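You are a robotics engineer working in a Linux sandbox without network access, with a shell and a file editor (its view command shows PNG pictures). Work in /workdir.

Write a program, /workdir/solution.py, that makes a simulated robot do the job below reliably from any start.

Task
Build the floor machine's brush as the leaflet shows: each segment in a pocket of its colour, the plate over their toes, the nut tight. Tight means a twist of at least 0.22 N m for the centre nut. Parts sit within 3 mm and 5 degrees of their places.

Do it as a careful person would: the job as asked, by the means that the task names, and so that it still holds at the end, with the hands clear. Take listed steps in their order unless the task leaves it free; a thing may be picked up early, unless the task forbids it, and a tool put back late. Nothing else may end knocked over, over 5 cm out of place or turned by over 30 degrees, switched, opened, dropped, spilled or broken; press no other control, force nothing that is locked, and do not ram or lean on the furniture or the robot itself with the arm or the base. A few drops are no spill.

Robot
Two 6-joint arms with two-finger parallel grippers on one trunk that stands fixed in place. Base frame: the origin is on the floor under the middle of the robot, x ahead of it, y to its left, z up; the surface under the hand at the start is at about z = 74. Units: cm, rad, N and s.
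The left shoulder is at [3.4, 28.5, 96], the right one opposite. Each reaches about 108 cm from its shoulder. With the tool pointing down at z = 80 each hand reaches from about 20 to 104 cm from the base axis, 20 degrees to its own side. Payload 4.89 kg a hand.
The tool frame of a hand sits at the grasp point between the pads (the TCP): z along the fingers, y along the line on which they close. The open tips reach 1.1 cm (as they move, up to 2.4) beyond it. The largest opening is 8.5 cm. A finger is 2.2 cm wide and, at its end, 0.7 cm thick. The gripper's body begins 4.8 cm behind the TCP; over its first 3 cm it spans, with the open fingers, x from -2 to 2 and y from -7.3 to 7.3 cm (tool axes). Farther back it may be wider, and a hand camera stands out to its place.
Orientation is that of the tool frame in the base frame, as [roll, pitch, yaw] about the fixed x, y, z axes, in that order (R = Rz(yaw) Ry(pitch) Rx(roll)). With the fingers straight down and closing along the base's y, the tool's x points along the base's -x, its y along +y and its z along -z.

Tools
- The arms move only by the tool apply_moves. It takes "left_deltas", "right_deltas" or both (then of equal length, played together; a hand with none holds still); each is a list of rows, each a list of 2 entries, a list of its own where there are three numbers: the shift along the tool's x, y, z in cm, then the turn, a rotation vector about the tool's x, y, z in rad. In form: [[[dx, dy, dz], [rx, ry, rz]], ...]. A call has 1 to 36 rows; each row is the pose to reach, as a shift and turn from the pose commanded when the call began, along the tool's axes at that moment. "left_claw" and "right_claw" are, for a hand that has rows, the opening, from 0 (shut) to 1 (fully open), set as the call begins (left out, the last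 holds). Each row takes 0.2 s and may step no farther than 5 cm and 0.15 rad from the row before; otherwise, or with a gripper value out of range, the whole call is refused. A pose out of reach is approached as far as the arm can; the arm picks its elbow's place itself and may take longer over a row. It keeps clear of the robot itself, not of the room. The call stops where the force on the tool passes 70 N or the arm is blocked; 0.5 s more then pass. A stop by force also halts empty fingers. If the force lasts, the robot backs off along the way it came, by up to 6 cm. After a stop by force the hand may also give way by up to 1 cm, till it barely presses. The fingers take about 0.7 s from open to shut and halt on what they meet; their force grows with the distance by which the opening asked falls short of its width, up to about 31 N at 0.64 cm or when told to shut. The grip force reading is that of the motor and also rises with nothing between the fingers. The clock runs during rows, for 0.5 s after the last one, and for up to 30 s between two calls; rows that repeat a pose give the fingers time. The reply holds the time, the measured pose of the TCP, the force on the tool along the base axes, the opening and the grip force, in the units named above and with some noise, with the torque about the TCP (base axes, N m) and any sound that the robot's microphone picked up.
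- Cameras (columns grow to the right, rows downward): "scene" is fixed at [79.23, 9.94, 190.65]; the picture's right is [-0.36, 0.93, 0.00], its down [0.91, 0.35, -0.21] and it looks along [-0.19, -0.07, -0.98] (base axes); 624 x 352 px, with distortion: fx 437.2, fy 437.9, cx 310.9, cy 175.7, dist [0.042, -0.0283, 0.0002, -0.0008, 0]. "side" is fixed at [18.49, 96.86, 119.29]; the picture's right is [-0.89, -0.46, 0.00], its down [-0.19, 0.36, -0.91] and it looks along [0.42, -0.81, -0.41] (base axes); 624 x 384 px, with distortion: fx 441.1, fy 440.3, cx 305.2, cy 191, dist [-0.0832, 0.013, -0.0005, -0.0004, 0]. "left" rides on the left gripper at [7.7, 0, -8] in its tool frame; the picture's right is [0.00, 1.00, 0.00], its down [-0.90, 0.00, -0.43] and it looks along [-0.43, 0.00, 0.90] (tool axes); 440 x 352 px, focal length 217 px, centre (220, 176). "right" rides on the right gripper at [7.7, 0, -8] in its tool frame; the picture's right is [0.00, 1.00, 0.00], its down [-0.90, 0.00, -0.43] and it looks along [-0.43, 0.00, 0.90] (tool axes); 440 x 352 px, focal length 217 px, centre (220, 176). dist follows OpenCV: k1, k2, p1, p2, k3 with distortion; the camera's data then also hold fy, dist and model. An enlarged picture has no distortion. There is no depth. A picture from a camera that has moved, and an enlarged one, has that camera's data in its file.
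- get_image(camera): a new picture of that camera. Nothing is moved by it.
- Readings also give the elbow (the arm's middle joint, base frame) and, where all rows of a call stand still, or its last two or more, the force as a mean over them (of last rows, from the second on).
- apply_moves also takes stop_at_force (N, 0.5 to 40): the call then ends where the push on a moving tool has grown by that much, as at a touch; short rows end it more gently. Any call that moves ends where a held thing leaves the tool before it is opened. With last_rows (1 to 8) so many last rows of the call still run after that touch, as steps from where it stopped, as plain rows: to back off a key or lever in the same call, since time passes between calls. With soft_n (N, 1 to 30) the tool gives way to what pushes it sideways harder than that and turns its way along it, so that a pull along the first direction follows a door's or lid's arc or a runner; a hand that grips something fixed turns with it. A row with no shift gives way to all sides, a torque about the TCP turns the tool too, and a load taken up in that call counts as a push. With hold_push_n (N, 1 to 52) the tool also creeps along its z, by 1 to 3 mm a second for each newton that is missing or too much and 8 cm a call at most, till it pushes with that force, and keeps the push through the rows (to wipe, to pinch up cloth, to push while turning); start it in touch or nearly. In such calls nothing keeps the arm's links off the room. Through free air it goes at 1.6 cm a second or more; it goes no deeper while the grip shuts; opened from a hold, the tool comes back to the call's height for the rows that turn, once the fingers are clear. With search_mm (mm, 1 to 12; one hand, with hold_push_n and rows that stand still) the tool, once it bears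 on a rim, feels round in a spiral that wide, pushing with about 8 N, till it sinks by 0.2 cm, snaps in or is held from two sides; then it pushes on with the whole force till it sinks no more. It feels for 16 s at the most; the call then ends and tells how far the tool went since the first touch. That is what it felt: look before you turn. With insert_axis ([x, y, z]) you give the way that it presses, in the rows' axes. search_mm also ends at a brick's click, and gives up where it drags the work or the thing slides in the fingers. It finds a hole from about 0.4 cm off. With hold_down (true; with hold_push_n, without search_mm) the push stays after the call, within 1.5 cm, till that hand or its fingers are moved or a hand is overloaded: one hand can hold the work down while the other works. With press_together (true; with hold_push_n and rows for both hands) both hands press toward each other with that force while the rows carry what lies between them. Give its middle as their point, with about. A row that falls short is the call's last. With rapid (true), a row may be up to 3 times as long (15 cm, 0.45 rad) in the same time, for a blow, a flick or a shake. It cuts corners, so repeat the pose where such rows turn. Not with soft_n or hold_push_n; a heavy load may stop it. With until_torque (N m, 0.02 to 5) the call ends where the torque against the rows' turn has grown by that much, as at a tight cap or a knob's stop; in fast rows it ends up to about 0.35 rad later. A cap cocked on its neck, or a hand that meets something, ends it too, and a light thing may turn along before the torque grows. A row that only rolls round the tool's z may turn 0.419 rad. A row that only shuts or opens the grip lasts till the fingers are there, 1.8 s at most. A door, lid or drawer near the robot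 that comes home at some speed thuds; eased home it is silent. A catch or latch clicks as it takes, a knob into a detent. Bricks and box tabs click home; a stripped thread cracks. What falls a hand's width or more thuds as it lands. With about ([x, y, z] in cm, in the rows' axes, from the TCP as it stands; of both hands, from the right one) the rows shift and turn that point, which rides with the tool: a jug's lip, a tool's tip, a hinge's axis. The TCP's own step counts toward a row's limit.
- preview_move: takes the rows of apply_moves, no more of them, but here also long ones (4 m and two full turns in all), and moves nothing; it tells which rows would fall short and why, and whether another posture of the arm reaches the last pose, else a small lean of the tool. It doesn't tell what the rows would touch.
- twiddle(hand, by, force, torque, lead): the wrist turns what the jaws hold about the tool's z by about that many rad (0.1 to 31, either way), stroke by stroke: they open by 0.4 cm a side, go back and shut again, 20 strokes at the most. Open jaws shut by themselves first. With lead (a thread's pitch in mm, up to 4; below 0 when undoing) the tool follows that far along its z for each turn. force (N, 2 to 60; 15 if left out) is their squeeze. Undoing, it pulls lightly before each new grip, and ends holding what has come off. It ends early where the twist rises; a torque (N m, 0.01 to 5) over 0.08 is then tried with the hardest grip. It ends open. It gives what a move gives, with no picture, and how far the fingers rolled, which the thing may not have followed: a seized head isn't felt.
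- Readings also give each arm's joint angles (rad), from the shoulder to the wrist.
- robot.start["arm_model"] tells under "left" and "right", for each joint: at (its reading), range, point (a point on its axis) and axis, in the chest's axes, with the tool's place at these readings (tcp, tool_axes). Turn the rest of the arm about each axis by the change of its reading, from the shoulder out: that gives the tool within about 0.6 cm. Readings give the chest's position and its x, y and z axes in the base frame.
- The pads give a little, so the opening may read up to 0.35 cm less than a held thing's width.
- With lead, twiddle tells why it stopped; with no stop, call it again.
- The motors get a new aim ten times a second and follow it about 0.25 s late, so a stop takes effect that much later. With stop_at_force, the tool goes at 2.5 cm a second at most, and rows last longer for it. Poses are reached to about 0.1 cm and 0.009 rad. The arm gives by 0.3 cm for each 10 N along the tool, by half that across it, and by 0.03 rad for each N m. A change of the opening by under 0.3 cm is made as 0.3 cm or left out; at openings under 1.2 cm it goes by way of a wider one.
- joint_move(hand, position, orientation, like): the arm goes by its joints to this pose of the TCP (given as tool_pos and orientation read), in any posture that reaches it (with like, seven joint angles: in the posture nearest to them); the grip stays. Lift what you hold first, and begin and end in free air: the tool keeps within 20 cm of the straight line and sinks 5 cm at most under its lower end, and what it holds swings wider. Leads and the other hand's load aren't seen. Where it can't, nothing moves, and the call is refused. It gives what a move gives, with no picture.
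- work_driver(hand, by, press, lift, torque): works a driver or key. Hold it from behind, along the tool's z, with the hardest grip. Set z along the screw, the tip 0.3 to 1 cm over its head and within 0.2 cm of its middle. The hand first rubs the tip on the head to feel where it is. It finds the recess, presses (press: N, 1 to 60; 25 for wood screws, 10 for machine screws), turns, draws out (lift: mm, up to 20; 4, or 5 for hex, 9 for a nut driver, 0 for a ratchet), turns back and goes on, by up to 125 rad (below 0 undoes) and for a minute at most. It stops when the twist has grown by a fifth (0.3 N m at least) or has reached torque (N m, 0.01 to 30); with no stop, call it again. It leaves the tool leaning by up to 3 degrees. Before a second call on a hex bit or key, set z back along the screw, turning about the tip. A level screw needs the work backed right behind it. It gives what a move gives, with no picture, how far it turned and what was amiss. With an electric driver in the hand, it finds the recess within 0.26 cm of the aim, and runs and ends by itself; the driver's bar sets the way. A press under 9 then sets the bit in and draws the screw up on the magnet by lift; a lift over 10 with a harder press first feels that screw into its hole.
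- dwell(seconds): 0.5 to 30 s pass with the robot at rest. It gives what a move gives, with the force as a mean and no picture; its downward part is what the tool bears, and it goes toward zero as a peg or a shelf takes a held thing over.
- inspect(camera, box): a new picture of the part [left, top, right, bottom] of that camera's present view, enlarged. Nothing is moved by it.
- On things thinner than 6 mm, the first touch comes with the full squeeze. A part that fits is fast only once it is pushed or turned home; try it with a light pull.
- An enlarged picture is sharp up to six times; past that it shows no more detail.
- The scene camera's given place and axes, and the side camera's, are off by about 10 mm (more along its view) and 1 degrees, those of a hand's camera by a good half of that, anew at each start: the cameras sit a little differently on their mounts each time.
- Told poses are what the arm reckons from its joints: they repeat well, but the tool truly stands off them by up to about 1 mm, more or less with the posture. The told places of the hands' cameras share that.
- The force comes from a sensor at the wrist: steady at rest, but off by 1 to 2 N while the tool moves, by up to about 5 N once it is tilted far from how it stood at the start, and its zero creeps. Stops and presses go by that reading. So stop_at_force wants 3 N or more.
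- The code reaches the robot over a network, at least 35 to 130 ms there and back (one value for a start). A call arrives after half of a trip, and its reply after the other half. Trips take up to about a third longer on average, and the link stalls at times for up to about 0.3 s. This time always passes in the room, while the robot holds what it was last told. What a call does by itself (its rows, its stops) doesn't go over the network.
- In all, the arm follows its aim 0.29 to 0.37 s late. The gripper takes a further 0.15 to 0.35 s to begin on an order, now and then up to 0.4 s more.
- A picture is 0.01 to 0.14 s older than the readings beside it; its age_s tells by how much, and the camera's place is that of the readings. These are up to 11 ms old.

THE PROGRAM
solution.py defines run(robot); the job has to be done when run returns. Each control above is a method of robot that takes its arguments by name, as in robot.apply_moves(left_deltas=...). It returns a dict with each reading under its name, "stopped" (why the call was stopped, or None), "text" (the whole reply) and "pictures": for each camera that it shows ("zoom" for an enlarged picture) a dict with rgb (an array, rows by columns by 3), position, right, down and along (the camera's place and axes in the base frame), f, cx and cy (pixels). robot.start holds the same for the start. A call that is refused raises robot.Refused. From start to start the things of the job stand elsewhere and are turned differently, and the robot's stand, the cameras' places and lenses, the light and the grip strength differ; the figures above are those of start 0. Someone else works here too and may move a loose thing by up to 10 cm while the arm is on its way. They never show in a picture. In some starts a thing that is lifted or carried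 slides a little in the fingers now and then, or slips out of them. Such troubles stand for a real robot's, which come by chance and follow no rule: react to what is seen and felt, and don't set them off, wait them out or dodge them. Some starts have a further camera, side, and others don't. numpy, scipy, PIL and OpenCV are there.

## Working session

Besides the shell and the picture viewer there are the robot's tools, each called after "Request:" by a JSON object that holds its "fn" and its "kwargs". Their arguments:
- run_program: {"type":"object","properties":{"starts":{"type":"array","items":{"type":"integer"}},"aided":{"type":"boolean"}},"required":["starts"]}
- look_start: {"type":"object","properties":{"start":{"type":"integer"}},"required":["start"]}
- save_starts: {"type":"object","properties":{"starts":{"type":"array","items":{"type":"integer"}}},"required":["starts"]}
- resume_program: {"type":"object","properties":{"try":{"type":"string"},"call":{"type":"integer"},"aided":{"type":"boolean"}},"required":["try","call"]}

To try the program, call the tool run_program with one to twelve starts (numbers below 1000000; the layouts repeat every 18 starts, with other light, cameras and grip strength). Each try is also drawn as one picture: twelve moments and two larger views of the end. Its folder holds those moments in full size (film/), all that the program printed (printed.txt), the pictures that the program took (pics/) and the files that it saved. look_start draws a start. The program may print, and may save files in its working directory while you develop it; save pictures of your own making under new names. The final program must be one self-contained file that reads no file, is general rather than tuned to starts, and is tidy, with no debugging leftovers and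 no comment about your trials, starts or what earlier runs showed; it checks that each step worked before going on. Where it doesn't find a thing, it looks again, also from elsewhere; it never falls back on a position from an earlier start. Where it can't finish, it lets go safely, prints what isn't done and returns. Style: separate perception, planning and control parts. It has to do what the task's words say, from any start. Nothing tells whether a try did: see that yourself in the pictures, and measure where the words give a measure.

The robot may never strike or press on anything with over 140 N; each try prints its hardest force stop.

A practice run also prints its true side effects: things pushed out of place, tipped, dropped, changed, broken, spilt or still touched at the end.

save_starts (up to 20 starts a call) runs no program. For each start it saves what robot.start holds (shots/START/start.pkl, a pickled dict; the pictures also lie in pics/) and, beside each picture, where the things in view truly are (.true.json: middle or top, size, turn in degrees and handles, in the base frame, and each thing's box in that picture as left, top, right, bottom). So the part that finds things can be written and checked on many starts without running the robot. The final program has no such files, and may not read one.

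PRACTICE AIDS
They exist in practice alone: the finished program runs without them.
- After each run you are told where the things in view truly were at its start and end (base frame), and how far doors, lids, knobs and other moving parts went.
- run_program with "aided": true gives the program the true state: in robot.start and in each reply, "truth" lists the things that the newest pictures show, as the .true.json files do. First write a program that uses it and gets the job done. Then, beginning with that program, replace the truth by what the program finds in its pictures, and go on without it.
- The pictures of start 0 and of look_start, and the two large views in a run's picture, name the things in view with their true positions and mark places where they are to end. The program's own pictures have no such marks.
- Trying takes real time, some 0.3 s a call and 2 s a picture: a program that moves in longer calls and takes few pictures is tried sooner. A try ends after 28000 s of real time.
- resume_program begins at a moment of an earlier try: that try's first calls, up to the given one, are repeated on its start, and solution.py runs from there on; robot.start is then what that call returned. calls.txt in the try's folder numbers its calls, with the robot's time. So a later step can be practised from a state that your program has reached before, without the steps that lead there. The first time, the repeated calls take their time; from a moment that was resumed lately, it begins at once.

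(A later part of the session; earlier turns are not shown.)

Request:
{"fn": "run_program", "kwargs": {"starts": [0,1,2,13,14,16,17,7], "aided": true}}

```text
start 0: the program ran to its end; ended at 507 s after 226 calls; force stops 0; side effects: none; picture: runs/014_start0/film.png
truly, at the start (base frame, cm): brush disc middle [54.9, 7.7, 76.5], turned 3.0 degrees; brush segment middle [75.4, 47.9, 76.5], turned -81.0 degrees; brush segment middle [70.4, 38.9, 76.5], turned 3.0 degrees; brush segment middle [48.3, -31.0, 76.5], turned 60.0 degrees; brush segment middle [73.7, 29.5, 76.5], turned -105.0 degrees; brush segment middle [50.8, -11.4, 76.5], turned -169.0 degrees; brush segment middle [67.8, -43.0, 76.5], turned 119.0 degrees; brush segment middle [56.6, 30.9, 76.5], turned -31.0 degrees; brush segment middle [76.7, -30.8, 76.5], turned -113.0 degrees; clamp plate middle [58.8, 53.2, 74.8], turned 55.0 degrees; centre nut middle [66.2, -16.7, 74.8], turned -38.0 degrees; brush leaflet middle [86.1, -2.6, 87.3], turned -86.0 degrees
truly, at the end (base frame, cm): brush disc middle [54.9, 7.7, 76.5], turned 3.0 degrees; brush segment middle [63.4, 8.2, 77.9], turned 4.0 degrees; brush segment middle [60.6, 14.1, 77.9], turned 48.0 degrees; brush segment middle [46.4, 7.3, 77.9], turned -177.0 degrees; brush segment middle [48.6, 13.4, 77.9], turned 138.0 degrees; brush segment middle [54.5, 16.2, 77.9], turned 93.0 degrees; brush segment middle [49.3, 1.4, 77.9], turned -132.0 degrees; brush segment middle [55.4, -0.8, 77.9], turned -87.0 degrees; brush segment middle [61.3, 2.0, 77.9], turned -42.0 degrees; clamp plate middle [54.9, 7.7, 77.0], turned 76.0 degrees; centre nut middle [66.2, -16.7, 74.8], turned -38.0 degrees
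Stopped: no plate part was found that the hands can take
Not done: the plate is not on; the nut is not tight
calls 226 robot 507s real 168s

start 1: the program ran to its end; ended at 1092 s after 469 calls; force stops 0; side effects: none; picture: runs/014_start1/film.png
truly, at the start (base frame, cm): brush disc middle [61.9, -3.7, 76.5], turned 1.0 degrees; brush segment middle [47.2, 18.9, 76.5], turned 76.0 degrees; brush segment middle [89.8, 35.8, 76.5], turned 170.0 degrees; brush segment middle [53.5, -30.5, 76.5], turned -142.0 degrees; brush segment middle [74.1, 21.1, 76.5], turned 180.0 degrees; brush segment middle [68.6, -22.7, 76.5], turned 1.0 degrees; brush segment middle [67.0, -53.3, 76.5], turned 176.0 degrees; brush segment middle [64.2, 28.5, 76.5], turned 96.0 degrees; brush segment middle [71.8, -42.2, 76.5], turned 13.0 degrees; clamp plate middle [88.1, 19.0, 74.8], turned 19.0 degrees; centre nut middle [67.0, -31.3, 74.8], turned 94.0 degrees
truly, at the end (base frame, cm): brush disc middle [62.3, -3.6, 76.5], turned 0.0 degrees; brush segment middle [70.8, -3.7, 77.9], turned 0.0 degrees; brush segment middle [56.3, -9.7, 77.9], turned -135.0 degrees; brush segment middle [62.4, 4.9, 77.9], turned 90.0 degrees; brush segment middle [56.3, 2.4, 77.9], turned 135.0 degrees; brush segment middle [62.3, -12.2, 77.9], turned -90.0 degrees; brush segment middle [68.4, 2.4, 77.9], turned 45.0 degrees; brush segment middle [53.9, -3.6, 77.9], turned 180.0 degrees; brush segment middle [68.3, -9.7, 77.9], turned -45.0 degrees; clamp plate middle [62.4, -3.7, 77.0], turned -5.0 degrees; centre nut middle [62.3, -3.6, 79.3], turned 65.0 degrees
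Stopped: no nut part was found that the hands can take
Not done: the nut is not tight
calls 469 robot 1092s real 371s

start 2: the program ran to its end; ended at 620 s after 275 calls; force stops 0; side effects: none; picture: runs/014_start2/film.png
truly, at the start (base frame, cm): brush disc middle [77.1, 0.4, 76.5], turned -88.0 degrees; brush segment middle [99.5, 26.2, 76.5], turned -111.0 degrees; brush segment middle [87.0, 34.9, 76.5], turned -137.0 degrees; brush segment middle [70.4, -42.2, 76.5], turned -99.0 degrees; brush segment middle [70.2, 45.4, 76.5], turned 83.0 degrees; brush segment middle [61.2, -22.0, 76.5], turned 171.0 degrees; brush segment middle [101.0, -36.0, 76.5], turned 78.0 degrees; brush segment middle [75.3, 33.9, 76.5], turned 25.0 degrees; brush segment middle [82.0, -37.3, 76.5], turned -12.0 degrees; clamp plate middle [70.2, 22.8, 74.8], turned 159.0 degrees; centre nut middle [67.4, -57.5, 74.8], turned -147.0 degrees
truly, at the end (base frame, cm): brush disc middle [77.4, 0.7, 76.5], turned -89.0 degrees; brush segment middle [85.9, 0.8, 77.9], turned 1.0 degrees; brush segment middle [71.3, 6.6, 77.9], turned 136.0 degrees; brush segment middle [77.7, -7.8, 77.9], turned -89.0 degrees; brush segment middle [71.6, -5.4, 77.9], turned -134.0 degrees; brush segment middle [69.0, 0.5, 77.9], turned -179.0 degrees; brush segment middle [83.3, 6.8, 77.9], turned 46.0 degrees; brush segment middle [77.3, 9.2, 77.9], turned 92.0 degrees; brush segment middle [83.6, -5.2, 77.9], turned -43.0 degrees; clamp plate middle [77.4, 0.7, 77.0], turned 163.0 degrees; centre nut middle [67.4, -57.5, 74.8], turned -147.0 degrees
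truly, parts that move: light switch rocker turns from -7 (shut) to 7 (open) degrees: 7 at the start, 7 to 7 on the way, 7 at the end
Stopped: no plate part was found that the hands can take
Not done: the plate is not on; the nut is not tight
calls 275 robot 620s real 205s

start 13: the program ran to its end; ended at 1372 s after 585 calls; force stops 0; side effects: none; picture: runs/014_start13/film.png
truly, at the start (base frame, cm): brush disc middle [63.2, -1.6, 76.5], turned -177.0 degrees; brush segment middle [71.0, 23.3, 76.5], turned 169.0 degrees; brush segment middle [69.6, 50.6, 76.5], turned -56.0 degrees; brush segment middle [57.8, -43.1, 76.5], turned -89.0 degrees; brush segment middle [47.7, 21.2, 76.5], turned -92.0 degrees; brush segment middle [68.0, -24.3, 76.5], turned 115.0 degrees; brush segment middle [94.3, -35.7, 76.5], turned -69.0 degrees; brush segment middle [82.9, 42.6, 76.5], turned -15.0 degrees; brush segment middle [84.5, -34.5, 76.5], turned 132.0 degrees; clamp plate middle [83.5, 26.0, 74.8], turned -90.0 degrees; centre nut middle [88.2, -24.7, 74.8], turned 50.0 degrees
truly, at the end (base frame, cm): brush disc middle [63.5, -1.5, 76.5], turned -178.0 degrees; brush segment middle [72.0, -1.2, 77.9], turned 2.0 degrees; brush segment middle [69.3, 4.7, 77.9], turned 47.0 degrees; brush segment middle [63.2, 7.0, 77.9], turned 92.0 degrees; brush segment middle [69.7, -7.3, 77.9], turned -43.0 degrees; brush segment middle [63.8, -10.0, 77.9], turned -88.0 degrees; brush segment middle [57.7, -7.7, 77.9], turned -133.0 degrees; brush segment middle [55.0, -1.8, 77.9], turned -178.0 degrees; brush segment middle [57.3, 4.3, 77.9], turned 137.0 degrees; clamp plate middle [63.5, -1.5, 77.0], turned -134.0 degrees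; centre nut middle [56.1, -23.8, 74.8], turned 34.0 degrees
Stopped: no nut part was found that the hands can take
Not done: the nut is not tight
calls 585 robot 1372s real 469s

start 14: the program ran to its end; ended at 527 s after 237 calls; force stops 0; side effects: none; picture: runs/014_start14/film.png
truly, at the start (base frame, cm): brush disc middle [61.5, 3.7, 76.5], turned 84.0 degrees; brush segment middle [68.9, 22.9, 76.5], turned -4.0 degrees; brush segment middle [87.7, 39.1, 76.5], turned -132.0 degrees; brush segment middle [64.8, -19.9, 76.5], turned -96.0 degrees; brush segment middle [58.3, 31.4, 76.5], turned 0.0 degrees; brush segment middle [46.8, -32.1, 76.5], turned 62.0 degrees; brush segment middle [74.9, -39.4, 76.5], turned 104.0 degrees; brush segment middle [68.1, 47.4, 76.5], turned 77.0 degrees; brush segment middle [79.0, -23.6, 76.5], turned 38.0 degrees; clamp plate middle [83.5, 26.0, 74.8], turned -90.0 degrees; centre nut middle [82.3, -39.8, 74.8], turned -110.0 degrees; brush leaflet middle [98.4, 1.0, 87.3], turned -90.0 degrees
truly, at the end (base frame, cm): brush disc middle [61.7, 3.9, 76.5], turned 84.0 degrees; brush segment middle [70.2, 3.0, 77.9], turned -6.0 degrees; brush segment middle [55.1, -1.5, 77.9], turned -141.0 degrees; brush segment middle [62.6, 12.4, 77.9], turned 84.0 degrees; brush segment middle [67.1, -2.7, 77.9], turned -51.0 degrees; brush segment middle [60.8, -4.5, 77.9], turned -96.0 degrees; brush segment middle [68.4, 9.3, 77.9], turned 39.0 degrees; brush segment middle [53.3, 4.8, 77.9], turned 174.0 degrees; brush segment middle [56.4, 10.6, 77.9], turned 128.0 degrees; clamp plate middle [61.7, 3.9, 77.0], turned -91.0 degrees; centre nut middle [82.3, -39.8, 74.8], turned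 -110.0 degrees
Stopped: no plate part was found that the hands can take
Not done: the plate is not on; the nut is not tight
calls 237 robot 527s real 178s

start 16: the program ran to its end; ended at 459 s after 216 calls; force stops 0; side effects: none; picture: runs/014_start16/film.png
truly, at the start (base frame, cm): brush disc middle [61.7, -12.2, 76.5], turned -67.0 degrees; brush segment middle [79.3, 41.9, 76.5], turned 179.0 degrees; brush segment middle [56.2, 46.8, 76.5], turned -170.0 degrees; brush segment middle [71.2, -35.7, 76.5], turned -177.0 degrees; brush segment middle [74.8, 34.2, 76.5], turned 163.0 degrees; brush segment middle [80.3, -49.1, 76.5], turned 28.0 degrees; brush segment middle [68.1, -59.1, 76.5], turned -138.0 degrees; brush segment middle [73.8, 20.8, 76.5], turned -165.0 degrees; brush segment middle [83.0, -38.4, 76.5], turned 34.0 degrees; clamp plate middle [90.2, 28.8, 74.8], turned -103.0 degrees; centre nut middle [57.3, -44.6, 74.8], turned 163.0 degrees
truly, at the end (base frame, cm): brush disc middle [61.7, -12.2, 76.5], turned -67.0 degrees; brush segment middle [69.5, -8.9, 77.9], turned 23.0 degrees; brush segment middle [64.9, -4.3, 77.9], turned 68.0 degrees; brush segment middle [53.9, -15.6, 77.9], turned -157.0 degrees; brush segment middle [58.5, -20.2, 77.9], turned -112.0 degrees; brush segment middle [65.1, -20.1, 77.9], turned -67.0 degrees; brush segment middle [53.8, -9.1, 77.9], turned 158.0 degrees; brush segment middle [58.3, -4.4, 77.9], turned 113.0 degrees; brush segment middle [69.6, -15.4, 77.9], turned -22.0 degrees; clamp plate middle [61.6, -12.3, 77.0], turned -89.0 degrees; centre nut middle [57.3, -44.6, 74.8], turned 163.0 degrees
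Stopped: no plate part was found that the hands can take
Not done: the plate is not on; the nut is not tight
calls 216 robot 459s real 153s

start 17: the program ran to its end; ended at 554 s after 238 calls; force stops 0; side effects: none; picture: runs/014_start17/film.png
truly, at the start (base frame, cm): brush disc middle [57.9, -2.6, 76.5], turned 94.0 degrees; brush segment middle [70.7, 40.8, 76.5], turned -176.0 degrees; brush segment middle [82.5, 42.1, 76.5], turned -99.0 degrees; brush segment middle [59.6, -25.9, 76.5], turned 74.0 degrees; brush segment middle [80.4, 9.9, 76.5], turned 126.0 degrees; brush segment middle [81.3, -44.1, 76.5], turned -125.0 degrees; brush segment middle [73.3, -44.6, 76.5], turned 77.0 degrees; brush segment middle [54.6, 27.9, 76.5], turned 139.0 degrees; brush segment middle [64.9, -41.1, 76.5], turned -40.0 degrees; clamp plate middle [82.5, 23.4, 74.8], turned -89.0 degrees; centre nut middle [79.5, -17.5, 74.8], turned -21.0 degrees
truly, at the end (base frame, cm): brush disc middle [58.4, -2.6, 76.5], turned 94.0 degrees; brush segment middle [66.9, -2.1, 77.9], turned 4.0 degrees; brush segment middle [64.9, -8.2, 77.9], turned -41.0 degrees; brush segment middle [58.0, 5.8, 77.9], turned 94.0 degrees; brush segment middle [52.0, 3.0, 77.9], turned 138.0 degrees; brush segment middle [59.0, -11.1, 77.9], turned -86.0 degrees; brush segment middle [64.1, 3.8, 77.9], turned 48.0 degrees; brush segment middle [50.0, -3.2, 77.9], turned -176.0 degrees; brush segment middle [52.8, -9.0, 77.9], turned -131.0 degrees; clamp plate middle [58.4, -2.7, 77.0], turned -81.0 degrees; centre nut middle [79.5, -17.5, 74.8], turned -21.0 degrees
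Stopped: no plate part was found that the hands can take
Not done: the plate is not on; the nut is not tight
calls 238 robot 554s real 187s

start 7: the program ran to its end; ended at 607 s after 274 calls; force stops 0; side effects: none; picture: runs/014_start7/film.png
truly, at the start (base frame, cm): brush disc middle [75.5, -9.0, 76.5], turned -90.0 degrees; brush segment middle [64.0, 12.5, 76.5], turned 131.0 degrees; brush segment middle [77.5, 20.7, 76.5], turned 123.0 degrees; brush segment middle [78.1, -38.4, 76.5], turned -21.0 degrees; brush segment middle [74.8, 11.3, 76.5], turned -157.0 degrees; brush segment middle [75.0, -29.3, 76.5], turned -142.0 degrees; brush segment middle [88.9, -53.1, 76.5], turned -93.0 degrees; brush segment middle [77.8, 35.0, 76.5], turned -44.0 degrees; brush segment middle [69.3, -47.9, 76.5], turned 65.0 degrees; clamp plate middle [92.9, 21.7, 74.8], turned -132.0 degrees; centre nut middle [87.6, -35.4, 74.8], turned 161.0 degrees
truly, at the end (base frame, cm): brush disc middle [75.5, -9.0, 76.5], turned -90.0 degrees; brush segment middle [75.5, -0.5, 77.9], turned 90.0 degrees; brush segment middle [81.6, -3.0, 77.9], turned 45.0 degrees; brush segment middle [84.0, -9.0, 77.9], turned 0.0 degrees; brush segment middle [69.5, -15.0, 77.9], turned -135.0 degrees; brush segment middle [75.5, -17.5, 77.9], turned -90.0 degrees; brush segment middle [69.5, -3.0, 77.9], turned 135.0 degrees; brush segment middle [67.0, -9.0, 77.9], turned 180.0 degrees; brush segment middle [81.6, -15.0, 77.9], turned -45.0 degrees; clamp plate middle [75.5, -8.9, 77.0], turned -130.0 degrees; centre nut middle [87.6, -35.4, 74.8], turned 161.0 degrees
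Stopped: no plate part was found that the hands can take
Not done: the plate is not on; the nut is not tight
calls 274 robot 607s real 204s
```

```bash
cd /workdir && wc -l src/*.py && cat src/0_head.py src/1_shapes.py
```

```text
   70 src/0_head.py
  141 src/1_shapes.py
  529 src/2_perception.py
  513 src/3_planning.py
  121 src/4_control.py
  473 src/5_job.py
 1847 total
"""Builds the floor machine's brush in the leaflet's order: red segments, blue segments, plate, nut.

Lengths are in cm, angles in rad, forces in N; poses are 4 x 4 matrices in the base frame.
The file has five parts: the things' shapes, perception, planning, control and the job itself.
"""

import copy
import functools
import itertools
import math
from dataclasses import dataclass, field, replace

import cv2
import numpy as np
from scipy.optimize import least_squares
from scipy.spatial.transform import Rotation

UP = np.array([0.0, 0.0, 1.0])


def make_pose(position=(0, 0, 0), turn=(0, 0, 0)):
    """The pose with this position and this rotation vector."""
    pose = np.eye(4)
    pose[:3, :3] = Rotation.from_rotvec(turn).as_matrix()
    pose[:3, 3] = position
    return pose


def level_pose(x, y, z, yaw=0.0):
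    return make_pose((x, y, z), (0, 0, yaw))


def shifted(pose, shift):
    """The pose moved along the base's axes."""
    return make_pose(shift) @ pose


def transform(pose, points):
    return np.asarray(points, float) @ pose[:3, :3].T + pose[:3, 3]


def relative(frame, pose):
    return np.linalg.solve(frame, pose)


def turn_of(pose):
    return Rotation.from_matrix(pose[:3, :3]).as_rotvec()


def yaw_of(pose):
    return math.atan2(pose[1, 0], pose[0, 0])


def wrap(angle, period=2 * math.pi):
    return (angle + period / 2) % period - period / 2


def spacing(a, b):
    """The level distance between two poses."""
    return float(np.linalg.norm(a[:2, 3] - b[:2, 3]))


def angle_between(a, b):
    return float(np.linalg.norm(turn_of(relative(a, b))))


def unit(vector):
    return vector / np.linalg.norm(vector)


# ======================================================================================
# The things' shapes
# ======================================================================================
# Disc: origin in the middle of its upper face, x through a red pocket.
# Segment: origin under its middle, x from toe to heel. Plate and nut: origin under the hole.
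# Leaflet: origin in the middle of its lower edge, x toward its stand.

NOMINAL_TABLE = 74.0
COLOURS = ("red", "blue")
KINDS = (*COLOURS, "plate", "nut")
POCKETS = range(8)
DISC_RADIUS, DISC_THICKNESS = 14.0, 1.4
MARK_RADIUS, SEAT_RADIUS = 9.5, 8.5
WALL_HEIGHT, TOE_HEIGHT, STUD_HEIGHT, STUD_RADIUS = 0.8, 0.8, 3.7, 0.4
SEGMENT_HEIGHT, BLOCK_MIDDLE = 5.1, 0.6
PLATE_RADIUS, PLATE_HEIGHT, BOSS_RADIUS, HOLE_RADIUS = 5.0, 1.6, 1.6, 0.43
NUT_RADIUS, NUT_HEIGHT, BRASS_RADIUS = 1.8, 1.6, 0.6
THREAD_PITCH_MM = 1.25
FULL_OPENING = 8.53
LEAFLET_HALF_WIDTH, LEAFLET_HEIGHT, LEAFLET_SLANT, LEAFLET_DEPTH = 21.0, 26.5, 13.4, 19.3


@dataclass
class Shape:
    """A convex piece of a thing: its corners, what shows on either side of its outline, and
    how exactly that outline follows them."""

    name: str
    corners: np.ndarray
    inside: str = None
    outside: str = None
    sigma: float = 0.02


def box(x0, x1, half_width, z0, z1):
    return np.array(list(itertools.product((x0, x1), (-half_width, half_width), (z0, z1))), float)


def cylinder(radius, *heights, sides=72):
    angles = np.arange(sides) * 2 * math.pi / sides
    return np.array([(radius * math.cos(a), radius * math.sin(a), z) for z in heights for a in angles])


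def placed(shapes, pose):
    return [replace(shape, corners=transform(pose, shape.corners)) for shape in shapes]


def segment_shapes(colour):
    return [
        Shape("block", box(-3.3, 4.48, 1.48, 0.03, 1.55), colour),
        Shape("toe", box(-4.48, -3.3, 0.98, 0.03, 0.75), colour),
        Shape("bristles", box(-2.9, 4.1, 1.1, 1.55, 4.9), colour, sigma=0.15),
    ]


def pocket_colour(pocket):
    return COLOURS[pocket % 2]


def seat(pocket):
    """A seated segment's pose on the disc."""
    return level_pose(0, 0, 0, pocket * math.pi / 4) @ make_pose((SEAT_RADIUS, 0, 0))


def mark_shape(pocket):
    corners = box(MARK_RADIUS - 2.5, MARK_RADIUS + 2.5, 0.6, 0, 0)[::2]
    turned = transform(level_pose(0, 0, 0, pocket * math.pi / 4), corners)
    return Shape(f"mark {pocket}", turned, pocket_colour(pocket), "grey")


def disc_shapes(filled=()):
    """The disc with segments in the pockets named."""
    shapes = [Shape("rim", cylinder(DISC_RADIUS, -DISC_THICKNESS, -0.1), "grey", "table", 0.06)]
    for pocket in POCKETS:
        if pocket in filled:
            shapes += [replace(shape, name=f"{shape.name} {pocket}", sigma=max(shape.sigma, 0.1))
                       for shape in placed(segment_shapes(pocket_colour(pocket)), seat(pocket))]
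        else:
            shapes.append(mark_shape(pocket))
    return shapes


PLATE_RIM = Shape("rim", cylinder(PLATE_RADIUS, 0.0, 0.3), "grey", "table", 0.1)
PLATE_HOLE = Shape("hole", cylinder(HOLE_RADIUS, PLATE_HEIGHT, sides=24), "shade")
NUT_BODY = Shape("body", cylinder(NUT_RADIUS, 0.0, NUT_HEIGHT, sides=32), "grey", "table", 0.12)
NUT_RING = Shape("ring", cylinder(BRASS_RADIUS, NUT_HEIGHT, sides=24), "brass")
LEAFLET_BOARD = Shape("board", np.array([(u * LEAFLET_SLANT, v * LEAFLET_HALF_WIDTH, u * LEAFLET_HEIGHT)
                                         for u in (0, 1) for v in (-1, 1)]), "grey", "table", 0.2)


def tip_reach(opening):
    """How far the fingertips reach beyond the TCP at this opening."""
    return 2.43 - 1.36 * (opening / FULL_OPENING) ** 2.6


def hand_shapes(opening):
    """What the hand's camera sees of the gripper, in the tool's frame."""
    tip = tip_reach(opening)
    pad = box(-1.15, 1.15, 0.45, tip - 3.83, tip + 0.02) + (0, opening / 2 + 0.4, 0)
    linkage = np.vstack([box(-1.35, 1.35, 1.0, tip - 3.93, tip - 3.93) + (0, opening / 2 + 0.6, 0),
                         box(-1.9, 1.9, 2.4, -5.5, -5.5) + (0, opening / 4 + 3, 0)])
    return [Shape("body", box(-2, 2, 4, -7, -5.5))] + [
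        Shape("finger", corners * (1, side, 1)) for corners in (pad, linkage) for side in (-1, 1)]


def shapes_of(kind):
    return {"plate": [PLATE_RIM], "nut": [NUT_BODY, NUT_RING]}.get(kind) or segment_shapes(kind)


def middle_of(kind):
    """The middle of a part's bulk, in its own frame."""
    middles = {"plate": (0, 0, 0.15), "nut": (0, 0, NUT_HEIGHT / 2)}
    return np.array(middles.get(kind, (BLOCK_MIDDLE, 0, SEGMENT_HEIGHT / 2)))


@dataclass(eq=False)
class Part:
    """A loose part: its kind ("red", "blue", "plate" or "nut"), where it lies, and how well it was seen.

    It is `surveyed` if several pictures gave its pose, and `fallen` unless it stands upright on the table.
    """

    kind: str
    pose: np.ndarray
    rating: float = math.inf
    surveyed: bool = False
    fallen: bool = False

    @property
    def is_segment(self):
        return self.kind in COLOURS

    @property
    def middle(self):
        return transform(self.pose, middle_of(self.kind))

    @property
    def shapes(self):
        return placed(shapes_of(self.kind), self.pose)
```

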